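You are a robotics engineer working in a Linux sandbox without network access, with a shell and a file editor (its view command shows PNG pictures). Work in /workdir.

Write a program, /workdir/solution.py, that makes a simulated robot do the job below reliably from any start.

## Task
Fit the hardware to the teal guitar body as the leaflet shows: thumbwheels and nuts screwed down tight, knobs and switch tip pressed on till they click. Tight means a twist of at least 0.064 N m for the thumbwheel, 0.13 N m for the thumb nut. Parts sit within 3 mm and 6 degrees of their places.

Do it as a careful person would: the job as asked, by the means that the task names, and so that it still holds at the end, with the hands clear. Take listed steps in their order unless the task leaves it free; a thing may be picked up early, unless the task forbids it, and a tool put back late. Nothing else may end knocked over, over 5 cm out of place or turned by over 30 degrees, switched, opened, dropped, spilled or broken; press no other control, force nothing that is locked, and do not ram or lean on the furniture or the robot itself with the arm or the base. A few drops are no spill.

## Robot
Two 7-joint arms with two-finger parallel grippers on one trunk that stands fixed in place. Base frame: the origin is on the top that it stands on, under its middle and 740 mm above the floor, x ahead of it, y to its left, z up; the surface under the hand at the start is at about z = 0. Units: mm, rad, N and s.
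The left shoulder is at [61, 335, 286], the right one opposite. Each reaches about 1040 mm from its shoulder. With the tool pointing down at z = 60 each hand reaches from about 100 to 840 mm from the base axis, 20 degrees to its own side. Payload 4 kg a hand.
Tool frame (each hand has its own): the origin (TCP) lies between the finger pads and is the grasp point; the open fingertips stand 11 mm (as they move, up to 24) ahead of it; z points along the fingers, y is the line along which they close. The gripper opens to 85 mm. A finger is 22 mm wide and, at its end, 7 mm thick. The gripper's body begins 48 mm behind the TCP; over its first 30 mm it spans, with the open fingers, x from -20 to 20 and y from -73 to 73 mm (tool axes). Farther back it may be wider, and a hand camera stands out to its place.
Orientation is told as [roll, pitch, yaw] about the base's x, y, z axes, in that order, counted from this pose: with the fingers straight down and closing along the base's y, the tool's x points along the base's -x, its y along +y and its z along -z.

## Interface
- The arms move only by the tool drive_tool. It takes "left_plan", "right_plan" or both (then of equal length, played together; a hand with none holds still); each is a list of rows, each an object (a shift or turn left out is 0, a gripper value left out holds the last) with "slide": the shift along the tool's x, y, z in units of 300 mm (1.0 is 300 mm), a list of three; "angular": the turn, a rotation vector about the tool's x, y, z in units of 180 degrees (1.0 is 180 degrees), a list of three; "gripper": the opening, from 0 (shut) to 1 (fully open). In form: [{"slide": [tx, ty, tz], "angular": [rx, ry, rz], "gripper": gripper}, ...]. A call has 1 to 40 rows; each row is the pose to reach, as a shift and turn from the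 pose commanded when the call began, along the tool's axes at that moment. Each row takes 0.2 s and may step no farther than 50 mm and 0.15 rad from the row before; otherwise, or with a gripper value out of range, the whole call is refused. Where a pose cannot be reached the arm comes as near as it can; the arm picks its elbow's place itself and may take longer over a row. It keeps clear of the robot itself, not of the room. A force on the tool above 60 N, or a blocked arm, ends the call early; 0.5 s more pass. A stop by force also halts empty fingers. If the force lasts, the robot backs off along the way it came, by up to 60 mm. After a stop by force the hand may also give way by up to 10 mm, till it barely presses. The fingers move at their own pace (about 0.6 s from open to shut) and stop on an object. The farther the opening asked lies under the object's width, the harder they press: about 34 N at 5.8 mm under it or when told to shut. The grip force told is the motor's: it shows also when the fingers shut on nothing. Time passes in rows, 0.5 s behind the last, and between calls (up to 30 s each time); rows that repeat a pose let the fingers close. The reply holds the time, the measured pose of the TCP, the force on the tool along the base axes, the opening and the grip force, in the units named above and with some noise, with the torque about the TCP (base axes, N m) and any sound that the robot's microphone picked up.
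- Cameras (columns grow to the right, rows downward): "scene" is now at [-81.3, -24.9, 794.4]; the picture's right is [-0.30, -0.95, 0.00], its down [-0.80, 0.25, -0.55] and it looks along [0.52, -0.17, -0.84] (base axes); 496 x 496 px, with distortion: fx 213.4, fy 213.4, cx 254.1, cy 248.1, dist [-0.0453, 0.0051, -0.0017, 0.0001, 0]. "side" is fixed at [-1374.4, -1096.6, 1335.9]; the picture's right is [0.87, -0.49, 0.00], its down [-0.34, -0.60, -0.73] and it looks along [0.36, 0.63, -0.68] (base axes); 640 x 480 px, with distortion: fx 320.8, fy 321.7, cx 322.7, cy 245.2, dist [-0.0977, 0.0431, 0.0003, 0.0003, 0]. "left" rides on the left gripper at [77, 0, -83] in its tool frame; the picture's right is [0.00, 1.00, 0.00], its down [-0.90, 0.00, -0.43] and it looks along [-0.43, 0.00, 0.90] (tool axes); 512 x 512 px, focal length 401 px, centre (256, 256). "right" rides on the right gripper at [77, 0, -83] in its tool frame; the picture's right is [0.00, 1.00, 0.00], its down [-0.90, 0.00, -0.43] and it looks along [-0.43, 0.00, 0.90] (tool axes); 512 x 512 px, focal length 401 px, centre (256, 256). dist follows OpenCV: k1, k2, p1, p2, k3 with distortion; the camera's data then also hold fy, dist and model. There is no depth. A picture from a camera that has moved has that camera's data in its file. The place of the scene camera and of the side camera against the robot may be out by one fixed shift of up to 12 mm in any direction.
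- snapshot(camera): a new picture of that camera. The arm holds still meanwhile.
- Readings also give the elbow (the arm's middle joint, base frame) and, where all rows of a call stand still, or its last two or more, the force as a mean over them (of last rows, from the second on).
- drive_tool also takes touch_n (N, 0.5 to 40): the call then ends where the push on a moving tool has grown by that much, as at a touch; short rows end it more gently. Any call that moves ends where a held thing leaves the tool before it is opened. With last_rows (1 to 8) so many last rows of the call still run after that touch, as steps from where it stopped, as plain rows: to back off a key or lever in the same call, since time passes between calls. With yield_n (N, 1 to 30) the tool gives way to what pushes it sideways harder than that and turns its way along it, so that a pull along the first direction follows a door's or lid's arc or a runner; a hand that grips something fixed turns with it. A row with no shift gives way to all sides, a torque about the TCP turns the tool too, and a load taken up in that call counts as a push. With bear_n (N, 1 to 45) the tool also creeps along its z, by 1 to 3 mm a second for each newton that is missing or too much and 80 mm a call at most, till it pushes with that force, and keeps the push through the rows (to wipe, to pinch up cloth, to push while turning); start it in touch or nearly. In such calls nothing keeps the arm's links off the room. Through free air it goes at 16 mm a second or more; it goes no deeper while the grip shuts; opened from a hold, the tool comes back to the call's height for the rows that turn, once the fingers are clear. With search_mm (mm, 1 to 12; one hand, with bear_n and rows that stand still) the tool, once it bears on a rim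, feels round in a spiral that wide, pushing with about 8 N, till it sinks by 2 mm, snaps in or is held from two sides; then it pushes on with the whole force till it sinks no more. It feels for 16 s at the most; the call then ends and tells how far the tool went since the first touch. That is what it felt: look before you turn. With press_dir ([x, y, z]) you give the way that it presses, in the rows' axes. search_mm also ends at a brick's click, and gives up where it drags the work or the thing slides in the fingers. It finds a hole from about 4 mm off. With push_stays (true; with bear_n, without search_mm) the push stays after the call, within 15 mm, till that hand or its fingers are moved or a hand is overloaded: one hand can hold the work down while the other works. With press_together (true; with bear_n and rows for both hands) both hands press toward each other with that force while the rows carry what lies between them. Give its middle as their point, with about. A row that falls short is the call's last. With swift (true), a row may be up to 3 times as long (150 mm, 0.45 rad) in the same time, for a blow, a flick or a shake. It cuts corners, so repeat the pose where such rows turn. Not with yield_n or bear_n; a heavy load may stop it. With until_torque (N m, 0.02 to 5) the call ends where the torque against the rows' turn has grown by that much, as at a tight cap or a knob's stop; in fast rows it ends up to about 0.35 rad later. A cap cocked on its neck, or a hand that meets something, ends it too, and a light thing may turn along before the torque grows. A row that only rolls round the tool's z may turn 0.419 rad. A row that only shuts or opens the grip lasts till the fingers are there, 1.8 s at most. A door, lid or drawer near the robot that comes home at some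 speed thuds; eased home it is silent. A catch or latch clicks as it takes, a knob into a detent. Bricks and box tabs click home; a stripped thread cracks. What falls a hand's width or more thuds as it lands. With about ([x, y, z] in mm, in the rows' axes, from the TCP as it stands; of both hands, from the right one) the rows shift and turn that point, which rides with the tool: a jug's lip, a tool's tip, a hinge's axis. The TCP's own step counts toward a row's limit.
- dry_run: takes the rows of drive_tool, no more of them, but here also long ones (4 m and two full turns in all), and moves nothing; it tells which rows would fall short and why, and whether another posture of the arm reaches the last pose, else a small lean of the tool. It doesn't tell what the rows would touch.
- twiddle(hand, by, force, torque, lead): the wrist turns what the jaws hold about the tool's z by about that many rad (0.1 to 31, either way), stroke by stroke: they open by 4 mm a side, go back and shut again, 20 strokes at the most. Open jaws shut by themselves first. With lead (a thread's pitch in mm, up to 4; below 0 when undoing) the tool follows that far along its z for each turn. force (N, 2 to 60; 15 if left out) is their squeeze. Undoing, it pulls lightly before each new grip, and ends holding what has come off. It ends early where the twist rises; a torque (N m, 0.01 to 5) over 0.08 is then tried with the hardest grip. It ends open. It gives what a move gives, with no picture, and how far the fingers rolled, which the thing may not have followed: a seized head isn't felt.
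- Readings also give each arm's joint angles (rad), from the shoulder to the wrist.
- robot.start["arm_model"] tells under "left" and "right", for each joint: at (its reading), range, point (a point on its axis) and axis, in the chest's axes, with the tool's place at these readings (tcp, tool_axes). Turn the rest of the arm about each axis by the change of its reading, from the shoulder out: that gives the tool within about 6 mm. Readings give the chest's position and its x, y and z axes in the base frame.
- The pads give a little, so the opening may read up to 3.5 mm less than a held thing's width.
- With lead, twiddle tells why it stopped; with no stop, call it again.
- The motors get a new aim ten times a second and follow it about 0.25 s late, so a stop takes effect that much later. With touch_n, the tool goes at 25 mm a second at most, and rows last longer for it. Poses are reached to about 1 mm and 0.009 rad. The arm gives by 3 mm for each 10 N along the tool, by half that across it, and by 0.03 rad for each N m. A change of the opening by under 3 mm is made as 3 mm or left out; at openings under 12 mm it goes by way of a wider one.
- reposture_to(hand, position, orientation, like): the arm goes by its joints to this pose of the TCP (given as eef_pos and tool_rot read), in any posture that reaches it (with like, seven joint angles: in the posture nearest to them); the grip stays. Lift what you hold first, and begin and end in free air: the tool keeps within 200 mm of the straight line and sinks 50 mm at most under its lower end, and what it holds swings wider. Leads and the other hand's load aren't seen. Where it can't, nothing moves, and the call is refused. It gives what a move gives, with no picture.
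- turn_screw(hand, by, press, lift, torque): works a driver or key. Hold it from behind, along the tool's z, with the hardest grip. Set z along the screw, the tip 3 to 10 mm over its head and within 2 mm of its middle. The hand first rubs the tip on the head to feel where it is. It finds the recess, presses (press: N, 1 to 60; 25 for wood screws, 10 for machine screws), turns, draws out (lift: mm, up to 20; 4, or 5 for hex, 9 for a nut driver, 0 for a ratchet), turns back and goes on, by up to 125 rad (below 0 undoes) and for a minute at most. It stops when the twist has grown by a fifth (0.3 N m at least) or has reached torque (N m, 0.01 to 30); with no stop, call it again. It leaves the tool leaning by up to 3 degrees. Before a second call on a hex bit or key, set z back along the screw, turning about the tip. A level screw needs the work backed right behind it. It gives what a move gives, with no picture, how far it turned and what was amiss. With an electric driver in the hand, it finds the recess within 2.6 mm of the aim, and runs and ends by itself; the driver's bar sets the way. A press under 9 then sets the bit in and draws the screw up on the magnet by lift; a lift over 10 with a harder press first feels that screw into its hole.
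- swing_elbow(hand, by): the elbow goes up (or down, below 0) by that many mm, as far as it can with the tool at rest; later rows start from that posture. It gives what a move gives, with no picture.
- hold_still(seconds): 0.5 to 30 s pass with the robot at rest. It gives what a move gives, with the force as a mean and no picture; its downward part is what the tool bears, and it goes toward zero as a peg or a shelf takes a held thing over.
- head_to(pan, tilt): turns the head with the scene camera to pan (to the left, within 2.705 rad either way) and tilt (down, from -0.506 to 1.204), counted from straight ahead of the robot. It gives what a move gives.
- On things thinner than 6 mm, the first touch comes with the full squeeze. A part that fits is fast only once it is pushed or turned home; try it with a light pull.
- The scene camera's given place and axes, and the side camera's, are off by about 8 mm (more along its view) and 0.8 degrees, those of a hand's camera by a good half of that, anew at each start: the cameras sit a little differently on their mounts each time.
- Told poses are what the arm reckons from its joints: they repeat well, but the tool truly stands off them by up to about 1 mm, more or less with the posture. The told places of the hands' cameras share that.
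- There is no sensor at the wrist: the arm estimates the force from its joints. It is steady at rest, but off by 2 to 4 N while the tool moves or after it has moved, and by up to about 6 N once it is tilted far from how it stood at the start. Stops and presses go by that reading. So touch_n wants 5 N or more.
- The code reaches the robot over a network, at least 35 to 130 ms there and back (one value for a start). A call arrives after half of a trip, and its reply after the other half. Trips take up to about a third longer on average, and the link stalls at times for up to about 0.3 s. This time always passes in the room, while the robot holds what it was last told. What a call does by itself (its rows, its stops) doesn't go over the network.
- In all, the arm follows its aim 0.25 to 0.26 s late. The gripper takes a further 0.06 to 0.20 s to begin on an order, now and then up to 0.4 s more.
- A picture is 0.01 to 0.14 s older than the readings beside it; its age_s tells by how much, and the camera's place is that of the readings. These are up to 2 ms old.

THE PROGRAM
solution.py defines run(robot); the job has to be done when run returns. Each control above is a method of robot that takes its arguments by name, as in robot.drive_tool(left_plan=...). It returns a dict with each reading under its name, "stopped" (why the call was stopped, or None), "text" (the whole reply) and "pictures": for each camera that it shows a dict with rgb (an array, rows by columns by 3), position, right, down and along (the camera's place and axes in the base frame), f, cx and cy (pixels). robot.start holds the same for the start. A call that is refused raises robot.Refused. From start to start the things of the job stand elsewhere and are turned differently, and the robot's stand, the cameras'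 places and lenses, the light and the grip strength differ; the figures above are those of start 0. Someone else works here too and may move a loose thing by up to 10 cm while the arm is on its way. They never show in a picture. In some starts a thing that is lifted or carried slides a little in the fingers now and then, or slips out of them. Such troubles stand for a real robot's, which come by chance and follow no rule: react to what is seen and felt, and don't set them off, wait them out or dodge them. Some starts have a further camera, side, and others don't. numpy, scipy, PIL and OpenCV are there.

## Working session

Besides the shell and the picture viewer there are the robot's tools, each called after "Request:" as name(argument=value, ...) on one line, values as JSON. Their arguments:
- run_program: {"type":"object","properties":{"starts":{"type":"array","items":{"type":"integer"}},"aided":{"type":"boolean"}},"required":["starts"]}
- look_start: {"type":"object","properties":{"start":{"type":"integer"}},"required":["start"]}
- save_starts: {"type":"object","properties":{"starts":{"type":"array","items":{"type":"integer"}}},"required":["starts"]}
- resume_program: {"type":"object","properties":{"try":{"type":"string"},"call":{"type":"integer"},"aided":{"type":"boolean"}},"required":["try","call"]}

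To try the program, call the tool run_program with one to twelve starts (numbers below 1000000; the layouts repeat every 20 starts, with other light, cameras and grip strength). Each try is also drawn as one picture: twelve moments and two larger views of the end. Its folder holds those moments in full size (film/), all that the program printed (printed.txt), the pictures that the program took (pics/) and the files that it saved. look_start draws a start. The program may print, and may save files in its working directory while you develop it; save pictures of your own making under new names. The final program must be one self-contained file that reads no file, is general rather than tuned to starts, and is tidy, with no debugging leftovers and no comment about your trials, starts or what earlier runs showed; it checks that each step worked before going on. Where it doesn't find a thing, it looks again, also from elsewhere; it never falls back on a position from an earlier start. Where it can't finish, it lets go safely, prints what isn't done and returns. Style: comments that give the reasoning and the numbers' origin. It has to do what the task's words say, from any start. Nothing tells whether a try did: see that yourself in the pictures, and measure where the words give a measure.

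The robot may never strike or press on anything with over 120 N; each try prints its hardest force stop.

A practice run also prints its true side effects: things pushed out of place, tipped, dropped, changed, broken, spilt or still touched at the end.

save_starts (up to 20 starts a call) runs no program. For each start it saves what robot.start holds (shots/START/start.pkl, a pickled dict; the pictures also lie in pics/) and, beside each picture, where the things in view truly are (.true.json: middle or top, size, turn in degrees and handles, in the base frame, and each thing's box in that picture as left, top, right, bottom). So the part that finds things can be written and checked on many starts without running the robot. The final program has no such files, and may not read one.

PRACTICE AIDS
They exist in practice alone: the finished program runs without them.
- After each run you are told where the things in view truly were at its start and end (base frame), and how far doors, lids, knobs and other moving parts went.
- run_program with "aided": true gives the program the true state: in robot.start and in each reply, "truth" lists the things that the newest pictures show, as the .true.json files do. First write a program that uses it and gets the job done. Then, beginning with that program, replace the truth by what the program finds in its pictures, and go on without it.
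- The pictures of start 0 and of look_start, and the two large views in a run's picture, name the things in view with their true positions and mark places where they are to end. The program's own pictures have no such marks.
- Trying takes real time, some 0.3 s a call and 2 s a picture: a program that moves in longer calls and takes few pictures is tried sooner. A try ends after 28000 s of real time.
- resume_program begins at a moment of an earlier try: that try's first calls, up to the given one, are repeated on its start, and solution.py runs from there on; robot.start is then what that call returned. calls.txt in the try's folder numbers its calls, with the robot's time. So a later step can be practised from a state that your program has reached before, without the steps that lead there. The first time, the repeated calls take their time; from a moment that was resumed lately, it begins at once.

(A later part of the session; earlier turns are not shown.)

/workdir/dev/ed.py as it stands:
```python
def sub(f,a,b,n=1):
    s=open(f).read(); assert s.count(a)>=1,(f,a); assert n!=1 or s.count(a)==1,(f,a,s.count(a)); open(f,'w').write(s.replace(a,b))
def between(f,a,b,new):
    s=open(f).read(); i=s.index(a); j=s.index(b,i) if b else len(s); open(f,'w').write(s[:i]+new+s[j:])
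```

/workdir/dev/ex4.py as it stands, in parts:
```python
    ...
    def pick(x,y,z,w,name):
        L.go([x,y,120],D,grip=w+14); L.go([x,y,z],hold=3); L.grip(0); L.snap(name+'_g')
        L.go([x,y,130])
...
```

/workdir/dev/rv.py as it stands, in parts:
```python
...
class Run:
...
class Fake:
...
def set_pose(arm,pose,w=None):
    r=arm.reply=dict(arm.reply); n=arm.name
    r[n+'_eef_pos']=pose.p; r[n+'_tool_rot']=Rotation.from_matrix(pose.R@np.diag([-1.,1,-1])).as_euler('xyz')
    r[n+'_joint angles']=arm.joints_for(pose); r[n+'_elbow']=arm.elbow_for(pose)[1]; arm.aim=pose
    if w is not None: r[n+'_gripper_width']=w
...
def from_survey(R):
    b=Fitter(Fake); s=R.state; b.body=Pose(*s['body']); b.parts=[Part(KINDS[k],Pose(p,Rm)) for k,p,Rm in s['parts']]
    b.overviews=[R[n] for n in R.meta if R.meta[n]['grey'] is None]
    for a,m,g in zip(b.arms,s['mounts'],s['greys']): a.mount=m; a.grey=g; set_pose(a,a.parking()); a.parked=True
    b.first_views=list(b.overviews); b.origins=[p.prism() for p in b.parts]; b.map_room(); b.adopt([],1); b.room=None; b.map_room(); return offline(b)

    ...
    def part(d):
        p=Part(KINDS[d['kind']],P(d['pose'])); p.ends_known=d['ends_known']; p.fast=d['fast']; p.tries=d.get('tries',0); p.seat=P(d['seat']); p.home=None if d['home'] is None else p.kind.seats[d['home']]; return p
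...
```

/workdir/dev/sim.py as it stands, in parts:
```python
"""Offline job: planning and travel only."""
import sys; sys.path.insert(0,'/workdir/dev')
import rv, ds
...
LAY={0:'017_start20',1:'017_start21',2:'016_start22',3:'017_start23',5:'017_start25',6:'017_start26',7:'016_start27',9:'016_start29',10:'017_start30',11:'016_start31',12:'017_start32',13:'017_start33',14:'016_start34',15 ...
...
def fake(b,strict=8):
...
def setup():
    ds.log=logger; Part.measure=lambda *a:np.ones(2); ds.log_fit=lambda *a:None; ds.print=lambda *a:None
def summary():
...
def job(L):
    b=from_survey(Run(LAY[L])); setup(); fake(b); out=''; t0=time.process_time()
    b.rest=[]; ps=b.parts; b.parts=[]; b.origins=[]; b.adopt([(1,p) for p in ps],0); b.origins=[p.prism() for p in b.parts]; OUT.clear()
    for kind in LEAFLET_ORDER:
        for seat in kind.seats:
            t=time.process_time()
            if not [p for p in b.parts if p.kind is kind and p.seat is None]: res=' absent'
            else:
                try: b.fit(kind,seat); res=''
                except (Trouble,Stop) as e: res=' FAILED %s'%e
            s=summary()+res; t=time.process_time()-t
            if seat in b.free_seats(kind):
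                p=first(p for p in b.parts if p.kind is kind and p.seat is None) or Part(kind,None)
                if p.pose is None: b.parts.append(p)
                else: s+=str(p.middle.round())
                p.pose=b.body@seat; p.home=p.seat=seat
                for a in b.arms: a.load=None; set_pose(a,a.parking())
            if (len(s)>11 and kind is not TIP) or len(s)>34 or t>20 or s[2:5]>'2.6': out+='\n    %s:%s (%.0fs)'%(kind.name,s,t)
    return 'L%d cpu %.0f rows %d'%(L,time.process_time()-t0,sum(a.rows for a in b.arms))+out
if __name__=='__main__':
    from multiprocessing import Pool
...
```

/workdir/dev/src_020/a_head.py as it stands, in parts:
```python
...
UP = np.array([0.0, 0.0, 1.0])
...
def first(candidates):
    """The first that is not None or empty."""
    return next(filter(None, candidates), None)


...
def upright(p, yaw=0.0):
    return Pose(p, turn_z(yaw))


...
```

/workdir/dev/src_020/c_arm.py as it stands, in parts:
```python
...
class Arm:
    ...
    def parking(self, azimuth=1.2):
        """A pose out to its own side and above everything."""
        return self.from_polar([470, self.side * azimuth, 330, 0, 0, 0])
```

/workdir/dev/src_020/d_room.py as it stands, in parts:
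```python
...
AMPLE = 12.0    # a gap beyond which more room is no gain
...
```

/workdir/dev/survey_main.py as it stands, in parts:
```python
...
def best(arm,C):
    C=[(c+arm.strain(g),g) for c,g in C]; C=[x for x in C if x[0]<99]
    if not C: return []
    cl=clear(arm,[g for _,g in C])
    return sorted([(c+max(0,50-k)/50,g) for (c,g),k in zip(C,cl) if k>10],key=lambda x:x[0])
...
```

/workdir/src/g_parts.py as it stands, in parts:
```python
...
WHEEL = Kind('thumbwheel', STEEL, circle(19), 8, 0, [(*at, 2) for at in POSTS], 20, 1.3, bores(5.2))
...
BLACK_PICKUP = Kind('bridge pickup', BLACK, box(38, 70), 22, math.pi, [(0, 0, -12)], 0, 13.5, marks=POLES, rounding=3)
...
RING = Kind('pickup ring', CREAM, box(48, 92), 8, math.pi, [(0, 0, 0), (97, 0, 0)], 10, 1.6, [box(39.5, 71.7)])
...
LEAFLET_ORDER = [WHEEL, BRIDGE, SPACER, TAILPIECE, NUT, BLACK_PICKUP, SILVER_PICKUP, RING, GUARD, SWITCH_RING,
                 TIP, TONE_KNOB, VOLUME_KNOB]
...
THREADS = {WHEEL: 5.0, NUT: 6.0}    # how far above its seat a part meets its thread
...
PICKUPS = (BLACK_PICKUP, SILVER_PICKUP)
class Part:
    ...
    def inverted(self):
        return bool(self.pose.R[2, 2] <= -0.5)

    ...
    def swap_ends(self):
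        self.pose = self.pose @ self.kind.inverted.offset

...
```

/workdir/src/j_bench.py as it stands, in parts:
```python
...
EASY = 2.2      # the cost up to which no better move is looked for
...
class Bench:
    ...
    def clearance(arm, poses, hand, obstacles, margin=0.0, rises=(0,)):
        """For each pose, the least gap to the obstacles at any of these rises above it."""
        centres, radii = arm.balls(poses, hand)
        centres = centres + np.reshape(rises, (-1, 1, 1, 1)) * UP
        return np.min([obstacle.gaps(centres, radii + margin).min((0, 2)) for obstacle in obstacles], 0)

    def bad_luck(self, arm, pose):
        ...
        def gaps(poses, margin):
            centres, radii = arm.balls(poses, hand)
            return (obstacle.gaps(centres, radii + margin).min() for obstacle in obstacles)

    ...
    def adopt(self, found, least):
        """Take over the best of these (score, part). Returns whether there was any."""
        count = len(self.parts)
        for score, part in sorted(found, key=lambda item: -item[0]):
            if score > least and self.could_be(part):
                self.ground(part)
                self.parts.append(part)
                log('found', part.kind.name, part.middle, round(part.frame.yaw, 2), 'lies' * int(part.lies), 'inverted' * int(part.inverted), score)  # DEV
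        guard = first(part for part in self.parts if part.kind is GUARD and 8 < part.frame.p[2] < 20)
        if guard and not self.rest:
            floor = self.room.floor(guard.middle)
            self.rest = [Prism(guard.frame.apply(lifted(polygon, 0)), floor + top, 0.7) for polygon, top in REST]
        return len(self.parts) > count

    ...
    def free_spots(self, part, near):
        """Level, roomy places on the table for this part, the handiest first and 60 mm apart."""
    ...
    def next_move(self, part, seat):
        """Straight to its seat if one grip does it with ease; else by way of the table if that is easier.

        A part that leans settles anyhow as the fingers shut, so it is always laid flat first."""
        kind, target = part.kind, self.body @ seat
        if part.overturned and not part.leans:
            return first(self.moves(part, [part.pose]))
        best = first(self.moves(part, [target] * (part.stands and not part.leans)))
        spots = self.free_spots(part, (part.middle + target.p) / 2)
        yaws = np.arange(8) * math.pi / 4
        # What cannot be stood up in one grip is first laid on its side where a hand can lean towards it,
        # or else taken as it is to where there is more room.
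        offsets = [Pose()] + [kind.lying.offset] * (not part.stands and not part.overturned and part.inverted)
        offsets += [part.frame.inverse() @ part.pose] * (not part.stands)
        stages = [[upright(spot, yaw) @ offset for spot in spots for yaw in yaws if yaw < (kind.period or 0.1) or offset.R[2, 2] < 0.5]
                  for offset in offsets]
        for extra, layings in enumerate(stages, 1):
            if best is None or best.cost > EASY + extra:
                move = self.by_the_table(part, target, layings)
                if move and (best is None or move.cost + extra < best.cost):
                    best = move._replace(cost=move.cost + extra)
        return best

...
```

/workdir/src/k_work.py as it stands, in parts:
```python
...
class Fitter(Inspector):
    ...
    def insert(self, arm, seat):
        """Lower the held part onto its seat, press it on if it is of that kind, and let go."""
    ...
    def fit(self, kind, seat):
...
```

```bash
cd /workdir; cat > dev/t_flip.py <<'EOF'
import sys; sys.path.insert(0,'/workdir/dev')
from sim import *
def job(L):
    b=from_survey(Run(LAY[L])); setup(); fake(b); out='L%d'%L; rng=np.random.default_rng(L)
    for kind in LEAFLET_ORDER[:8]:
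        for k,seat in enumerate(kind.seats):
            p=first(p for p in b.parts if p.kind is kind and p.seat is None)
            if p is None: continue
            t=time.process_time(); test=None
            if kind in THREADS and (k+L)%2: p.pose=b.body@seat; p.swap_ends(); test='flipped'
            elif kind in PICKUPS or (kind is RING and k):
                spot=b.free_spots(p,p.middle)[int(rng.integers(0,3))]; post=kind.lying if kind is not BLACK_PICKUP else kind.inverted
                p.pose=upright(spot,rng.uniform(0,6.28))@post.offset; test='lying' if post is kind.lying else 'inverted'
            if test:
                try: b.fit(kind,seat); res=''
                except (Trouble,Stop) as e: res=' FAILED %s'%e
                out+='\n   %s %s:%s%s (%.0fs)'%(kind.name,test,summary(),res,time.process_time()-t)
            p.pose=b.body@seat; p.home=p.seat=seat
            for a in b.arms: a.load=None; set_pose(a,a.parking())
    return out
if __name__=='__main__':
    from multiprocessing import Pool
    for r in Pool(2,maxtasksperchild=1).imap(job,[int(a) for a in sys.argv[1:]]): print(r,flush=True)
EOF
timeout 570 python dev/t_flip.py 0 5 10 13
```

```text
(no output)
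```

```bash
cd /workdir; pkill -f t_flip; cat > /tmp/p.py <<'EOF'
import sys; sys.path.insert(0,'/workdir/dev')
import t_flip, sim, ds, time, signal, traceback
o=sim.logger
def lg(*a):
    if a[0] in ('move','TROUBLE'): print(round(time.process_time()),*a,flush=True)
    o(*a)
sim.logger=lg
signal.signal(signal.SIGALRM,lambda s,f:(traceback.print_stack(f,8),sys.exit())); signal.alarm(120)
print(t_flip.job(0))
EOF
python /tmp/p.py 2>&1 | cut -c1-200 | head -50
```

```text
116 move thumbwheel left cost 6.88 w 19.163950251022904 lean 0.0 from [386.46 -46.66  52.51] to [552.   300.23   8.  ]
  File "<string>", line 1910, in by_the_table
  File "<string>", line 1880, in moves
  File "<string>", line 1846, in placing
  File "<string>", line 1823, in easiest
  File "<string>", line 1514, in ranked
  File "<string>", line 1514, in <genexpr>
  File "<string>", line 1500, in clearance
  File "<string>", line 614, in gaps
```

```bash
cd /workdir; cat > /tmp/p.py <<'EOF'
import sys; sys.path.insert(0,'/workdir/dev')
from sim import *
b=from_survey(Run(LAY[0])); setup(); fake(b)
p=first(p for p in b.parts if p.kind is WHEEL); seat=WHEEL.seats[1]
o=b.by_the_table
def bt(part,target,layings):
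    t=time.process_time(); m=o(part,target,layings); print('  stage',len(layings),layings[0].R[2,2].round(),m and round(m.cost,2),round(time.process_time()-t),'s',flush=True); return m
b.by_the_table=bt
p.pose=upright([552,300.,0]); p.swap_ends(); p.pose=upright([552,300,0.])@WHEEL.inverted.offset
import cProfile,pstats
pr=cProfile.Profile(); pr.enable()
m=b.next_move(p,seat); pr.disable(); print(m.cost,m.pick.R[2,0],m.target.p,m.target.R[2,2])
pstats.Stats(pr).sort_stats('cumtime').print_stats(16)
EOF
timeout 500 python /tmp/p.py 2>&1 | cut -c1-150 | head -50
```

```text
  stage 20 1.0 None 0 s
  stage 160 0.0 4.21 64 s
  stage 160 -1.0 3.88 33 s
6.205510525356812 0.7833269096274834 [200.   192.23  11.58] 6.123233995736766e-17
         41133761 function calls in 98.943 seconds

   Ordered by: cumulative time
   List reduced from 214 to 16 due to restriction <16>

   ncalls  tottime  percall  cumtime  percall filename:lineno(function)
        1    0.000    0.000   99.059   99.059 <string>:1918(next_move)
        3    0.000    0.000   99.024   33.008 /tmp/p.py:6(bt)
        3    0.019    0.006   99.022   33.007 <string>:1902(by_the_table)
      221    0.185    0.001   98.988    0.448 <string>:1851(moves)
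    52757    0.180    0.000   92.934    0.002 <string>:1820(easiest)
    52757    0.987    0.000   92.613    0.002 <string>:1507(ranked)
    63924    0.113    0.000   77.753    0.001 <string>:1514(<genexpr>)
    42616    3.309    0.000   77.640    0.002 <string>:1495(clearance)
     8272    0.408    0.000   75.994    0.009 <string>:1839(placing)
  1108066   40.038    0.000   51.587    0.000 <string>:601(gaps)
     3614    0.053    0.000   19.782    0.005 <string>:1862(picking)
  3571158   11.046    0.000   11.046    0.000 {method 'reduce' of 'numpy.ufunc' objects}
   251518    1.397    0.000   10.643    0.000 <string>:485(strain)
   169518    3.287    0.000    9.010    0.000 <string>:475(joints_for)
   191772    4.236    0.000    8.053    0.000 <string>:587(gaps)
    42616    1.625    0.000    7.015    0.000 <string>:553(balls)
```

```bash
cd /workdir; python - <<'EOF'
import sys; sys.path.insert(0,'/workdir/dev')
from ed import *
J='/workdir/src/j_bench.py'
between(J,"        stages = [[upright(spot, yaw) @ offset","                move = self.by_the_table","""        for extra, offset in enumerate(offsets, 1):
            if best is None or best.cost > EASY + extra:
                period = 2 * math.pi if abs(offset.R[2, 2]) < 0.5 else kind.period or 0.1
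                layings = [upright(spot, yaw) @ offset for spot in spots for yaw in np.arange(0, period, math.pi / 4)]
""")
sub(J,"        yaws = np.arange(8) * math.pi / 4\n        # What cannot","        # What cannot")
sub(J,"[kind.lying.offset] * (not part.stands and not part.overturned and part.inverted)","[kind.lying.offset] * (part.inverted and not part.overturned)")
sub(J,"""        centres = centres + np.reshape(rises, (-1, 1, 1, 1)) * UP
        return np.min([obstacle.gaps(centres, radii + margin).min((0, 2)) for obstacle in obstacles], 0)
""","""        # Most things are lower than 90 mm and far from all that comes so low. Leaving them out saves time.
        low = np.vstack([poses[0].p, centres[centres[..., 2] - radii < 90]])[:, :2]
        reach = np.linalg.norm(low - low[0], axis=1).max() + radii.max() + AMPLE
        near = [thing for thing in obstacles if not isinstance(thing, Prism) or thing.top + margin > 90
                or math.dist(thing.middle, low[0]) < thing.radius + thing.margin + reach]
        centres = centres + np.reshape(rises, (-1, 1, 1, 1)) * UP
        return np.min([thing.gaps(centres, radii + margin).min((0, 2)) for thing in near], 0)
""")
EOF
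grep -n "def next_move" -A28 src/j_bench.py; timeout 500 python /tmp/p.py 2>&1 | cut -c1-150 | head -5
```

```text
496:    def next_move(self, part, seat):
497-        """Straight to its seat if one grip does it with ease; else by way of the table if that is easier.
498-
499-        A part that leans settles anyhow as the fingers shut, so it is always laid flat first."""
500-        kind, target = part.kind, self.body @ seat
501-        if part.overturned and not part.leans:
502-            return first(self.moves(part, [part.pose]))
503-        best = first(self.moves(part, [target] * (part.stands and not part.leans)))
504-        spots = self.free_spots(part, (part.middle + target.p) / 2)
505-        # What cannot be stood up in one grip is first laid on its side where a hand can lean towards it,
506-        # or else taken as it is to where there is more room.
507-        offsets = [Pose()] + [kind.lying.offset] * (part.inverted and not part.overturned)
508-        offsets += [part.frame.inverse() @ part.pose] * (not part.stands)
509-        for extra, offset in enumerate(offsets, 1):
510-            if best is None or best.cost > EASY + extra:
511-                period = 2 * math.pi if abs(offset.R[2, 2]) < 0.5 else kind.period or 0.1
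512-                layings = [upright(spot, yaw) @ offset for spot in spots for yaw in np.arange(0, period, math.pi / 4)]
513-                move = self.by_the_table(part, target, layings)
514-                if move and (best is None or move.cost + extra < best.cost):
515-                    best = move._replace(cost=move.cost + extra)
516-        return best
517-
518-    def ways_out(self, part):
519-        """Straight ways over the table that leave a part with more room, as (cost, way)."""
520-        room, lengths = self.room, np.arange(0, 91, 6)
521-        things = self.things(part) + ROBOT_FEET + [room]
522-        points = part.pose.apply(part.kind.edges.points[::3]) * [1, 1, 0] + 3 * UP
523-        for angle in np.arange(24) * math.pi / 12:
524-            ways = lengths[:, None] * turn_z(part.frame.yaw + angle)[:, 0]
  stage 20 1.0 None 0 s
  stage 160 0.0 4.21 47 s
  stage 20 -1.0 3.87 11 s
6.205510525356812 0.7833269096274834 [200.   192.23  11.58] 6.123233995736766e-17
         30472653 function calls in 58.762 seconds
```

```bash
cd /workdir; wc -l src/*; ls dev; cat dev/build.sh; cat dev/tail.py
```

```text
   105 src/a_head.py
   113 src/b_view.py
   357 src/c_arm.py
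    64 src/d_room.py
   180 src/e_edges.py
    79 src/f_body.py
   220 src/g_parts.py
   187 src/h_find.py
   122 src/i_grips.py
   546 src/j_bench.py
   628 src/k_work.py
  2601 total
ba0.npy
ba0.py
ba1.npy
ba1.py
base.py
bodies.pkl
build.sh
cal.pkl
cam.py
case.sh
dry.pkl
ds.py
e1.py
e2.py
e22a.py
e22b.py
e22c.py
e22d.py
e22e.py
e3.py
e4.py
e5.py
e6.py
e7.py
e8.py
ed.py
ex1.py
ex2.py
ex3.py
ex4.py
ex5.py
ex6.py
ex7.py
ex8.py
find.pkl
lay.json
lg.sh
maps.py
mont.py
outl.npy
outline.py
p1.py
p2.py
p3.py
p4.py
p5.py
p6.py
parts0.py
posts0.py
posts1.py
pp.py
prop.pkl
rv.py
sim.py
sim2.py
sim22.txt
solution_019.py
src_014
src_016
src_019
src_020
stat.py
stat2.py
survey_main.py
t1.py
t10.py
t11.py
t12.py
t2.py
t3.py
t4.py
t5.py
t6.py
t7.py
t8.py
t9.py
t_c.py
t_cal.py
t_cal2.py
t_case.py
t_dry.py
t_dry2.py
t_f.py
t_fall.py
t_find.py
t_find2.py
t_flat.py
t_flip.py
t_g.py
t_gd.py
t_h.py
t_hand.py
t_hand2.py
t_k.py
t_knob.py
t_knob2.py
t_knob3.py
t_knob4.py
t_lean.py
t_m.py
t_map.py
t_near.py
t_o.py
t_o2.py
t_opt.py
t_pin.py
t_plan.py
t_prop.py
t_prop2.py
t_rest.py
t_rest2.py
t_roam.py
t_room.py
t_s.py
t_show.py
t_tip.py
t_tip2.py
t_twin.py
t_twin2.py
t_v.py
t_why.py
t_why2.py
t_x.py
tail.py
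truth.pkl
v
#!/bin/bash
# usage: build.sh final | build.sh dev [extra python]
cd /workdir
if [ "$1" = final ]; then cat src/*.py | grep -v '# DEV$' > solution.py
else cat src/*.py dev/tail.py > solution.py; echo "$2" >> solution.py; fi
python -c "import ast;ast.parse(open('solution.py').read())" && wc -l solution.py


import pickle, time, traceback
np.set_printoptions(suppress=True, linewidth=220, precision=2)
cv2.setNumThreads(1)
class Cut(BaseException): pass
_CUT = []; _LOG = []; _T = [0.0]; _N = [0]; _VIEWS = []; _FITS = []
def log(*a):
    if not _LOG: _LOG.append(open('log.txt', 'w'))
    print(f'{_T[0]:6.0f} #{_N[0]}', *[round(float(x), 2) if isinstance(x, (float, np.floating)) else x for x in a], file=_LOG[0], flush=True)
def log_call(arm, control, args):
    r = arm.reply; _T[0] = r['time']
    if _T[0] > globals().get('CUT', 4800) and not _CUT: _CUT.append(1); raise Cut('time is up')
    extra = [l for l in r['text'].split('\n') if l and not re.match(r'(time|left_|right_|chest|head pan|stops so far|(left|right) joints allow)', l)]
    if r['stopped'] or extra: log('      ', control, {k: v for k, v in args.items() if not k.endswith('plan')}, '->', r['stopped'], '|', ' / '.join(extra)[:260])
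def log_view(arm, view):
    _N[0] += 1
    _VIEWS.append(dict(n=_N[0], arm=arm.name, jpg=cv2.imencode('.png', view.rgb.astype(np.uint8))[1] if False else None, told=(view.told.p, view.told.R), focal=view.focal, centre=view.centre, mount=arm.mount, grey=arm.grey, tool=(view.tool.p, view.tool.R), w=arm.width, t=_T[0],
        load=arm.load and arm.load.kind.name, held=arm.load and (arm.held.p, arm.held.R)))
    view.n = _N[0]
    with open('views.pkl', 'ab') as f: pickle.dump(_VIEWS[-1], f)
def log_fit(views, edges, pose):
    with open('fits.pkl', 'ab') as f: pickle.dump(([v.n for v in views], pose.p, pose.R, edges.name), f)
def log_state(b):
    pickle.dump(dict(body=(b.body.p, b.body.R), parts=[(p.kind.name, p.pose.p, p.pose.R) for p in b.parts], heights=b.room.heights, mat=b.room.mat, mounts=[a.mount for a in b.arms], greys=[a.grey for a in b.arms]), open('state.pkl', 'wb'))
def log_step(b, kind, seat):
    log('---', kind.name, seat.p)
    P = lambda p: p and (p.p, p.R)
    part = lambda p: dict(kind=p.kind.name, pose=P(p.pose), ends_known=p.ends_known, fast=p.fast, misses=p.misses, tries=p.tries, seat=P(p.seat), home=p.home and p.kind.seats.index(p.home))
    with open('steps.pkl', 'ab') as f: pickle.dump(dict(n=_N[0], t=_T[0], kind=kind.name, seat=kind.seats.index(seat), body=P(b.body), parts=[part(p) for p in b.parts], phantoms=[part(p) for p in b.phantoms],
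        failures=[(b.arms.index(a), P(p)) for a, p in b.failures], plank=[(p.polygon, p.top) for p in b.rest], overviews=[v.n for v in b.overviews],
        arms=[dict(reply={k: v for k, v in a.reply.items() if k != 'pictures'}, aim=P(a.aim), parked=a.parked, load=a.load and b.parts.index(a.load), held=P(a.held), holding=a.holding) for a in b.arms]), f)
def run(robot):
    fitter = Fitter(robot)
    try:
        fitter.survey()
        gave = 0
        for kind in globals().get('only', lambda f: LEAFLET_ORDER)(fitter):
            for seat in kind.seats:
                try:
                    if gave < 4: fitter.fit(kind, seat)
                except Exception as trouble:
                    gave += 1
                    print('gave up', trouble); log('GAVE UP', traceback.format_exc()); fitter.finish()
    except (Exception, Cut) as trouble: print('Stopped', trouble); log('STOP', traceback.format_exc())
    try: fitter.finish()
    except Exception: log(traceback.format_exc()); print(traceback.format_exc()[-400:])
    import resource; log('END cpu', time.process_time(), 'MB', resource.getrusage(0).ru_maxrss // 1024)

def drill(f, kind, how, rng):
    """Dev only: let a part fall, or mislead the program about which way up it is; then let it stand the part up again."""
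    seat = kind.seats[0]
    log('=== drill', kind.name, how)
    for _ in range(4):
        loose = [p for p in f.parts if p.kind is kind and p.seat is None]
        move = f.next_move(loose[0], seat)
        if how == 'lie':
            loose[0].swap_ends(); move = f.next_move(loose[0], seat); marks, kind.marks = kind.marks, np.zeros((0, 2)); edges = kind.edges
            kind.edges = edges + edges.moved(kind.inverted.offset)[len(solid(kind.outline, 0, kind.height).points):]
            try: ok = f.take(move)
            finally:
                kind.marks, kind.edges = marks, edges
                if not move.arm.load: loose[0].swap_ends()
        else: ok = f.take(move)
        if ok: break
    arm = move.arm
    if how == 'lie': f.hand_over(arm)
    else:
        spots = f.free_spots(arm.load, arm.pose.p)[:8] if how != 'body' else [f.body.apply([rng.uniform(-120, 100), rng.uniform(-70, 70), 0]) for _ in range(8)]
        poses = [Pose(s + UP * rng.uniform(90, 130), tool_axes(rng.uniform(0, 6.28), rng.uniform(-.3, .6)) @ turn([rng.choice([-1, 1]) * rng.uniform(.7, 1.5), 0, 0])) for s in spots for _ in range(40)]
        poses = [p for p in poses if arm.strain(p) < 1 and f.clearance(arm, [p], arm.hand(), f.obstacles() + f.idle_arm(arm), 15)[0] > 0]
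        for p in poses:
            with contextlib.suppress(Trouble):
                f.go(arm, p); break
        arm.grip(arm.width + 25); arm.grip(0); arm.settle(); log('dropped at', arm.pose.p)
        f.recover(arm, False)
    done = []
    def insert(arm, seat):
        part = arm.load; f.set_aside(arm); log('drill done', kind.name, part.middle); print('drill done', kind.name, part.middle.round()); part.home = seat; done.append(part)
    def next_move(part, seat):
        return Fitter.next_move(f, part, seat)
    f.insert = insert
    keep = [p for p in f.parts if p.kind is kind and any(np.linalg.norm(o.middle - p.middle[:2]) < 3 for o in f.origins)]
    for p in keep: p.seat = f.body.inverse() @ p.pose
    try: f.fit(kind, seat)
    finally:
        del f.insert
        for p in done: p.home = None
        for p in keep: p.seat = None

def drills(f, plans):
    key = int(abs(f.robot.start['left_eef_pos'][0]) * 10 + abs(f.robot.start['right_eef_pos'][1]) * 1000)
    rng = np.random.default_rng(key)
    for kind, how in plans:
        try: drill(f, kind, how, rng)
        except Exception as trouble:
            print('drill failed', kind.name, trouble); log('DRILL FAILED', traceback.format_exc()); f.finish()
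    return []

def slippery(f, first_chance=1.0, later_chance=0.35, limit=800):
    """Dev only: open the fingers at a random row of a carry, as a slip would; give up a seat after limit seconds."""
    key = int(abs(f.robot.start['left_eef_pos'][0]) * 10 + abs(f.robot.start['right_eef_pos'][1]) * 1000)
    rng = np.random.default_rng(key); S = dict(seat=None, t=0, drops=0, armed=False)
    step, take = f.step_towards, f.take
    def step_towards(kind, seat):
        if S['seat'] is not seat: S.update(seat=seat, t=_T[0], drops=0)
        if _T[0] - S['t'] > limit: raise RuntimeError('too long: ' + kind.name)
        return step(kind, seat)
    def take_(move):
        ok = take(move)
        S['armed'] = ok and move.target.p[2] > 25 and S['drops'] < 2 and rng.random() < (later_chance if S['drops'] else first_chance)
        return ok
    f.step_towards, f.take = step_towards, take_
    for arm in f.arms:
        def drive(rows, opening=None, arm=arm, **o):
            if S['armed'] and arm.load is not None and len(rows) > 9 and not o:
                S['armed'] = False; S['drops'] += 1
                r = int(rng.integers(1, min(27, len(rows) - 4))); rows = rows[:r + 4]
                while arm.aim.gap(rows[-1])[1] > 2.8: rows = rows[:-1]; r = len(rows) - 4
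                plan = arm.plan(rows)
                for row in plan[arm.name + '_plan'][r:]: row['gripper'] = min(1.0, (arm.across + 14) / 85)
                arm.call('drive_tool', **plan); arm.settle(); arm.grip(0); arm.settle()
                log('=== DROP', arm.load.kind.name, 'row', r, 'at', rows[r].p, 'now', arm.pose.p)
                return 'dropped'
            return Arm.drive(arm, rows, opening, **o)
        arm.drive = drive
    seek = f.seek
    def seek_(kind, near=None):
        try: return seek(kind, near)
        finally:
            f.arms[0].settle()
            for t in f.arms[0].reply.get('truth') or []:
                if kind.name.split()[-1] in str(t.get('name')): log('   truth', str({k: v for k, v in t.items() if k not in ('box', 'handles', 'size')})[:160])
    f.seek = seek_
    return key

def halves(f):
    key = slippery(f)
    if np.random.default_rng(key + 1).random() < 0.42: return LEAFLET_ORDER[:5]
    things = f.things
    f.things = lambda but=None: things(but) + [Prism(f.body.apply(lifted(box(14, 88, -41), 0)), f.body.p[2] + 19, 0.7)]
    return LEAFLET_ORDER[5:]

def truth_of(f, arm, part):
    t = [t for t in f.robot.snapshot(camera=arm.name).get('truth') or [] if t['name'] == part.kind.name]
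    return min(t, key=lambda t: math.dist(t['centre'][:2], part.middle[:2])) if t else None

def drag_test(f):
    key = int(abs(f.robot.start['left_eef_pos'][0]) * 10 + abs(f.robot.start['right_eef_pos'][1]) * 1000)
    for n, kind in enumerate((SWITCH_RING, GUARD, TAILPIECE, VOLUME_KNOB)):
      try:
        part = first(p for p in f.parts if p.kind is kind)
        if kind.rest:
            spots = f.free_spots(part, part.middle)
            spots.sort(key=lambda s: (s[2] > 1) != (key + n) % 2)
            for _ in range(3):
                move = first(m for m in f.moves(part, [upright(s, y) for s in spots for y in (0, 1.57, 3.14, -1.57)]) if m.cost < 3.5)
                if f.take(move): break
            f.put_down(move.arm, move.target)
        for how, force in (('drag', 6), ('drag', 14), ('push', 0)):
            f.look_closely(part, np.arange(8) * math.pi / 4); f.ground(part)
            obstacles, best = f.obstacles(part), None
            for a in np.arange(12) * math.pi / 6:
                d = turn_z(a)[:, 0]
                pts = np.array([part.pose.apply(kind.corners) + s * d for s in (15, 30, 45)]) * [1, 1, 0] + UP * 4
                gap = min(o.gaps(pts, 0.1).min() for o in f.things(part) + [f.room] + ROBOT_FEET)
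                if any(f.room.floor(p) != f.room.floor(part.middle) for p in pts[-1]): gap -= 8
                back = 0 if how == 'drag' else ((part.middle - part.pose.apply(kind.corners)) @ d).max() + 17
                z = part.middle[2] + kind.height / 2 + 1.2 if how == 'drag' else part.frame.p[2] + 1.2
                poses = [tool_for(Hold(0, a + h, 0, *(part.middle - back * d)[:2], z), 0, -PAD_HALF) for h in (0, math.pi)]
                for arm in f.arms:
                    c = f.easiest(arm, poses, hand_balls(0), obstacles)
                    if c.pose is not None and arm.strain(c.pose.shifted(50 * d)) < 1.5 and (best is None or c.cost - min(gap, 12) < best[0]): best = c.cost - min(gap, 12), arm, c.pose, d, back
            _, arm, pose, d, back = best
            arm.grip(0); f.go(arm, pose.shifted(UP * 40), part); t0 = truth_of(f, arm, part)
            arm.approach(pose, (18, 6)); unloaded = arm.lift
            arm.feel(pose.shifted(-UP * 4))
            if how == 'push': arm.ease(unloaded); arm.slide(arm.aim.shifted(UP * 0.8))
            p0 = arm.pose.p
            rows = straight(arm.aim, arm.aim.shifted((40 + 6 * (how == 'push')) * d), 4)[1:]
            stopped = arm.drive(rows, bear_n=force) if how == 'drag' else arm.drive(rows, touch_n=12)
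            arm.settle(); F = arm.read('contact_force'); p1 = arm.pose.p
            arm.ease(unloaded); arm.slide(arm.aim.shifted(UP * 40)); t1 = truth_of(f, arm, part)
            moved = np.subtract(t1['centre'], t0['centre'])
            print(kind.name, how, force, 'floor', f.room.floor(part.middle), 'hand', (p1 - p0).round(1), 'part', moved, 'turn', t1['yaw'] - t0['yaw'], 'tilt', t1['tilt'], 'F', F, stopped)
            part.pose = upright(part.pose.p + moved * [1, 1, 0], math.radians(t1['yaw']))
      except Exception as e: print(kind.name, 'failed', repr(e)); log(traceback.format_exc())
    return []
```

```bash
cd /workdir; cp -r src dev/src_022; (timeout 1500 python dev/sim.py 10 12 14 3 > dev/sim23.txt 2>&1 &); (timeout 1500 python dev/t_flip.py 0 5 > dev/flip23.txt 2>&1 &) ; cat src/a_head.py src/b_view.py src/d_room.py
```

```text
"""Fit the hardware to the teal guitar body in the leaflet's order.

Units are mm, rad and N; places are in the base frame unless a name says otherwise.
"""
import collections
import contextlib
import copy
import functools
import itertools
import math
import operator
import re

import cv2
import numpy as np
from scipy import ndimage
from scipy.spatial.transform import Rotation

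UP = np.array([0.0, 0.0, 1.0])


class Trouble(Exception):
    """A step did not work; the text says what was seen or felt."""


class OutOfReach(Trouble):
    """An arm cannot get to a pose; nothing has moved."""


# ---------------------------------------------------------------- geometry

def wrap(angle, period=2 * math.pi):
    return (angle + period / 2) % period - period / 2


def arccos(cosine):
    return math.acos(min(1.0, max(-1.0, cosine)))


def first(candidates):
    """The first that is not None or empty."""
    return next(filter(None, candidates), None)


def unit(vector):
    return vector / np.maximum(np.linalg.norm(vector, axis=-1, keepdims=True), 1e-9)


def turn(rotation_vector):
    return cv2.Rodrigues(np.array(rotation_vector, float))[0]


def turn_z(angle):
    c, s = math.cos(angle), math.sin(angle)
    return np.array([[c, -s, 0.0], [s, c, 0.0], [0.0, 0.0, 1.0]])


def turn_y(angle):
    c, s = math.cos(angle), math.sin(angle)
    return np.array([[c, 0.0, s], [0.0, 1.0, 0.0], [-s, 0.0, c]])


class Pose:
    """A place p and three axes, the columns of R. a @ b is b seen from the frame that holds a."""

    def __init__(self, p=(0.0, 0.0, 0.0), R=np.eye(3)):
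        self.p = np.array(p, float)
        self.R = R

    def __matmul__(self, other):
        return Pose(self.apply(other.p), self.R @ other.R)

    def apply(self, points):
        return np.asarray(points, float) @ self.R.T + self.p

    def local(self, points):
        return (np.asarray(points, float) - self.p) @ self.R

    def inverse(self):
        return Pose(-self.p @ self.R, self.R.T)

    def shifted(self, by):
        return Pose(self.p + by, self.R)

    def towards(self, other, shares):
        """The poses at these shares of the straight way to another."""
        swing = Rotation.from_matrix(self.R.T @ other.R).as_rotvec()
        return [Pose(self.p + share * (other.p - self.p), self.R @ turn(share * swing)) for share in shares]

    def gap(self, other):
        """Distance and angle to another pose."""
        return np.linalg.norm(other.p - self.p), arccos((np.trace(self.R.T @ other.R) - 1) / 2)

    @property
    def yaw(self):
        return math.atan2(self.R[1, 0], self.R[0, 0])


def upright(p, yaw=0.0):
    return Pose(p, turn_z(yaw))


def tool_axes(heading, lean=0.0):
    """Fingers down and the camera towards heading; a lean above 0 lifts the camera's side."""
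    return turn_z(heading) @ np.diag([1.0, -1.0, -1.0]) @ turn_y(lean)


# ---------------------------------------------------------------- pictures

CAMERA_TILT = math.atan2(0.43, 0.90)    # with this lean a hand camera looks straight down
HAND_CAMERA = Pose((77, 0, -83), turn_y(-CAMERA_TILT) @ turn_z(math.pi / 2))    # from the data sheet


class View:
    """One picture with its camera."""

    def __init__(self, picture):
        self.picture = np.array(picture['rgb'], np.uint8)
        u, _, vt = np.linalg.svd(np.array([picture['right'], picture['down'], picture['along']]).T)
        self.camera = self.told = Pose(picture['position'], u @ vt)
        self.focal = np.array([picture['f'], picture.get('fy', picture['f'])])
        self.centre = np.array([picture['cx'], picture['cy']])
        self.dist = picture.get('dist')
        self.usable = np.pad(np.ones(np.subtract(self.picture.shape[:2], 6), np.uint8), 3)
        self.grey = None        # the colour that the mat has in this camera's pictures
        self.tool = None        # the pose of the tool that carried the camera

    @property
    def rgb(self):
        return self.picture.astype(np.float32)

    def remount(self, mount):
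        """mount is the shift and the turn by which the camera stands off its told place."""
        self.camera = self.told @ Pose(mount[:3], turn(mount[3:]))
        return self

    def hide(self, corners, margin=0):
        """Leave out what a convex thing with these corners covers, and a margin of so many pixels."""
        silhouette = cv2.convexHull(self.project(corners).astype(np.int32))
        cv2.fillConvexPoly(self.usable, silhouette, 0)
        cv2.polylines(self.usable, [silhouette], True, 0, 1 + 2 * margin)

    def project(self, points):
        c = self.camera.local(points)
        xy = c[..., :2] / np.maximum(c[..., 2:], 1e-3)
        if self.dist is not None:
            k1, k2, p1, p2, k3 = self.dist
            x, y = np.moveaxis(np.clip(xy, -2, 2), -1, 0)
            r = x * x + y * y
            s = 1 + r * (k1 + r * (k2 + r * k3))
            xy = np.stack([x * s + 2 * p1 * x * y + p2 * (r + 2 * x * x),
                           y * s + 2 * p2 * x * y + p1 * (r + 2 * y * y)], -1)
        return np.clip(self.centre + self.focal * xy, -1e4, 1e4)

    def colours(self, pixels):
        return sample(self.rgb, pixels)

    def shows(self, pixels):
        return sample(self.usable, pixels, cv2.INTER_NEAREST, cv2.BORDER_CONSTANT) > 0

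    def tones(self, rgb):
        """Colours against the mat's, as logarithms: how light, how warm (red over blue), how lime."""
        red, green, blue = np.moveaxis(np.log(rgb / self.grey + 0.03), -1, 0)
        return np.stack([green, red - blue, green - (red + blue) / 2], -1)

    def footprint(self):
        """The piece of the table that it shows, up to 520 mm from the camera."""
        rays = np.array([(x, y, 1) for x in (-0.64, 0.64) for y in (-0.64, 0.6)]) @ self.camera.R.T
        corners = self.camera.p + rays * np.minimum(self.camera.p[2] / np.maximum(-rays[:, 2:], 1e-3), 520)
        return Grid(corners.min(0)[:2], corners.max(0)[:2], 1)

    @functools.lru_cache(maxsize=8)
    def directions(self):
        return directions(self.rgb, 1.3, 1.2)


def directions(picture, blur, grain):
    """The direction of the edge at each pixel, as cosine and sine of its doubled angle.

    Doubling makes dark-to-light and light-to-dark alike. The length is about 1 for any slope steeper
    than grain (levels a pixel), so that black on grey counts like white on grey."""
    picture = cv2.GaussianBlur(picture, (0, 0), blur)
    dx, dy = cv2.Sobel(picture, -1, 1, 0, scale=1 / 8), cv2.Sobel(picture, -1, 0, 1, scale=1 / 8)
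    xx, yy, xy = (cv2.transform(a * b, np.ones((1, 3))) for a, b in ((dx, dx), (dy, dy), (dx, dy)))
    return np.dstack([yy - xx, -2 * xy]) / (xx + yy + grain ** 2)[..., None]


def sample(image, pixels, how=cv2.INTER_LINEAR, border=cv2.BORDER_REPLICATE):
    """The image's values at pixels (..., 2). remap takes only 32767 a side, hence the folding."""
    flat = np.asarray(pixels, np.float32).reshape(-1, 2)
    folded = np.resize(flat, (len(flat) // 256 + 1, 256, 2))
    values = cv2.remap(image, folded, None, how, borderMode=border)
    return values.reshape((-1,) + image.shape[2:])[:len(flat)].reshape(pixels.shape[:-1] + image.shape[2:])


class Grid:
    """Square cells on a level plane; the first index runs along x."""

    def __init__(self, low, high, cell):
        self.low, self.cell = np.array(low, float), cell
        self.xy = np.stack(np.meshgrid(np.arange(low[0], high[0], cell),
                                       np.arange(low[1], high[1], cell), indexing='ij'), -1)
        self.shape = self.xy.shape[:2]

    def at(self, z):
        return np.dstack([self.xy, np.full(self.shape, float(z))])

    def pixels(self, points):
        return ((np.asarray(points)[..., :2] - self.low) / self.cell)[..., ::-1]

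    def lookup(self, values, points):
        return sample(values, self.pixels(points), cv2.INTER_NEAREST)

    def fill(self, *polygons):
        mask = np.zeros(self.shape, np.uint8)
        for polygon in polygons:
            cv2.fillPoly(mask, [np.round(self.pixels(polygon) * 16).astype(np.int32)], 1, shift=4)
        return mask


# ---------------------------------------------------------------- obstacles

AMPLE = 12.0    # a gap beyond which more room is no gain


class Rod:
    def __init__(self, start, end, radius):
        self.start, self.span, self.radius = np.array(start, float), np.subtract(end, start), radius

    def gaps(self, centres, radii):
        offset = centres - self.start
        share = np.clip(offset @ self.span / (self.span @ self.span), 0, 1)
        return np.linalg.norm(offset - share[..., None] * self.span, axis=-1) - self.radius - radii


class Prism:
    """A polygon, widened by a margin, that stands on the table and reaches up to top."""

    def __init__(self, polygon, top, margin=0.0):
        self.polygon, self.top, self.margin = np.asarray(polygon, float)[:, :2], top, margin
        self.middle = self.polygon.mean(0)
        self.radius = np.linalg.norm(self.polygon - self.middle, axis=1).max()

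    def gaps(self, centres, radii):
        above = np.maximum(centres[..., 2] - self.top, 0)
        level = np.sqrt((centres[..., 0] - self.middle[0]) ** 2 + (centres[..., 1] - self.middle[1]) ** 2) - self.radius
        # Only near balls are worth the exact distance.
        near = np.maximum(level, above) < radii + 30
        if near.any():
            offset = centres[near][:, None, :2] - self.polygon
            edges = np.roll(self.polygon, -1, 0) - self.polygon
            share = np.clip((offset * edges).sum(-1) / (edges * edges).sum(-1), 0, 1)
            crossed = (offset[..., 1] < 0) != (offset[..., 1] < edges[:, 1])
            crossed &= (offset[..., 0] * edges[:, 1] < offset[..., 1] * edges[:, 0]) == (edges[:, 1] > 0)
            outside = crossed.sum(1) % 2 == 0
            level[near] = np.linalg.norm(offset - share[..., None] * edges, axis=-1).min(1) * outside
        gaps = np.sqrt(np.maximum(level - self.margin, 0) ** 2 + above ** 2) - radii
        # Heights are known well, so whatever passes over the top is as good as clear.
        return np.where(above > radii, np.maximum(gaps, AMPLE), gaps)


def hull(points):
    return cv2.convexHull(np.asarray(points, np.float32)[:, :2].copy())[:, 0].astype(float)


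def circle(diameter, x=0.0, y=0.0, corners=24):
    """The polygon whose sides touch the circle."""
    angles, radius = np.arange(corners) * 2 * math.pi / corners, diameter / 2 / math.cos(math.pi / corners)
    return np.stack([x + radius * np.cos(angles), y + radius * np.sin(angles)], 1)


def box(length, width, x=0.0, y=0.0):
    return np.array([(-1, -1), (1, -1), (1, 1), (-1, 1)]) * [length / 2, width / 2] + [x, y]


# The robot's fixed parts, measured in its own pictures: the mast's foot, bracket, pole and head,
# and each arm's column with the socket box behind it.
ROBOT_FEET = [Prism(circle(104), 50), Prism(box(150, 66, -18), 118)]
ROBOT_FEET += [Prism(polygon, top) for x, y, _ in SHOULDERS.values()
               for polygon, top in ((circle(96, x, y), 335), (box(50, 70, x - 40, y), 130))]
COLUMNS = [Rod(shoulder * [1, 1, 0], shoulder, 48) for shoulder in SHOULDERS.values()]
MAST = [Rod((0, 0, 100), (-170, 0, 700), 25), Rod((-170, 0, 700), (-90, 0, 800), 80)]
```

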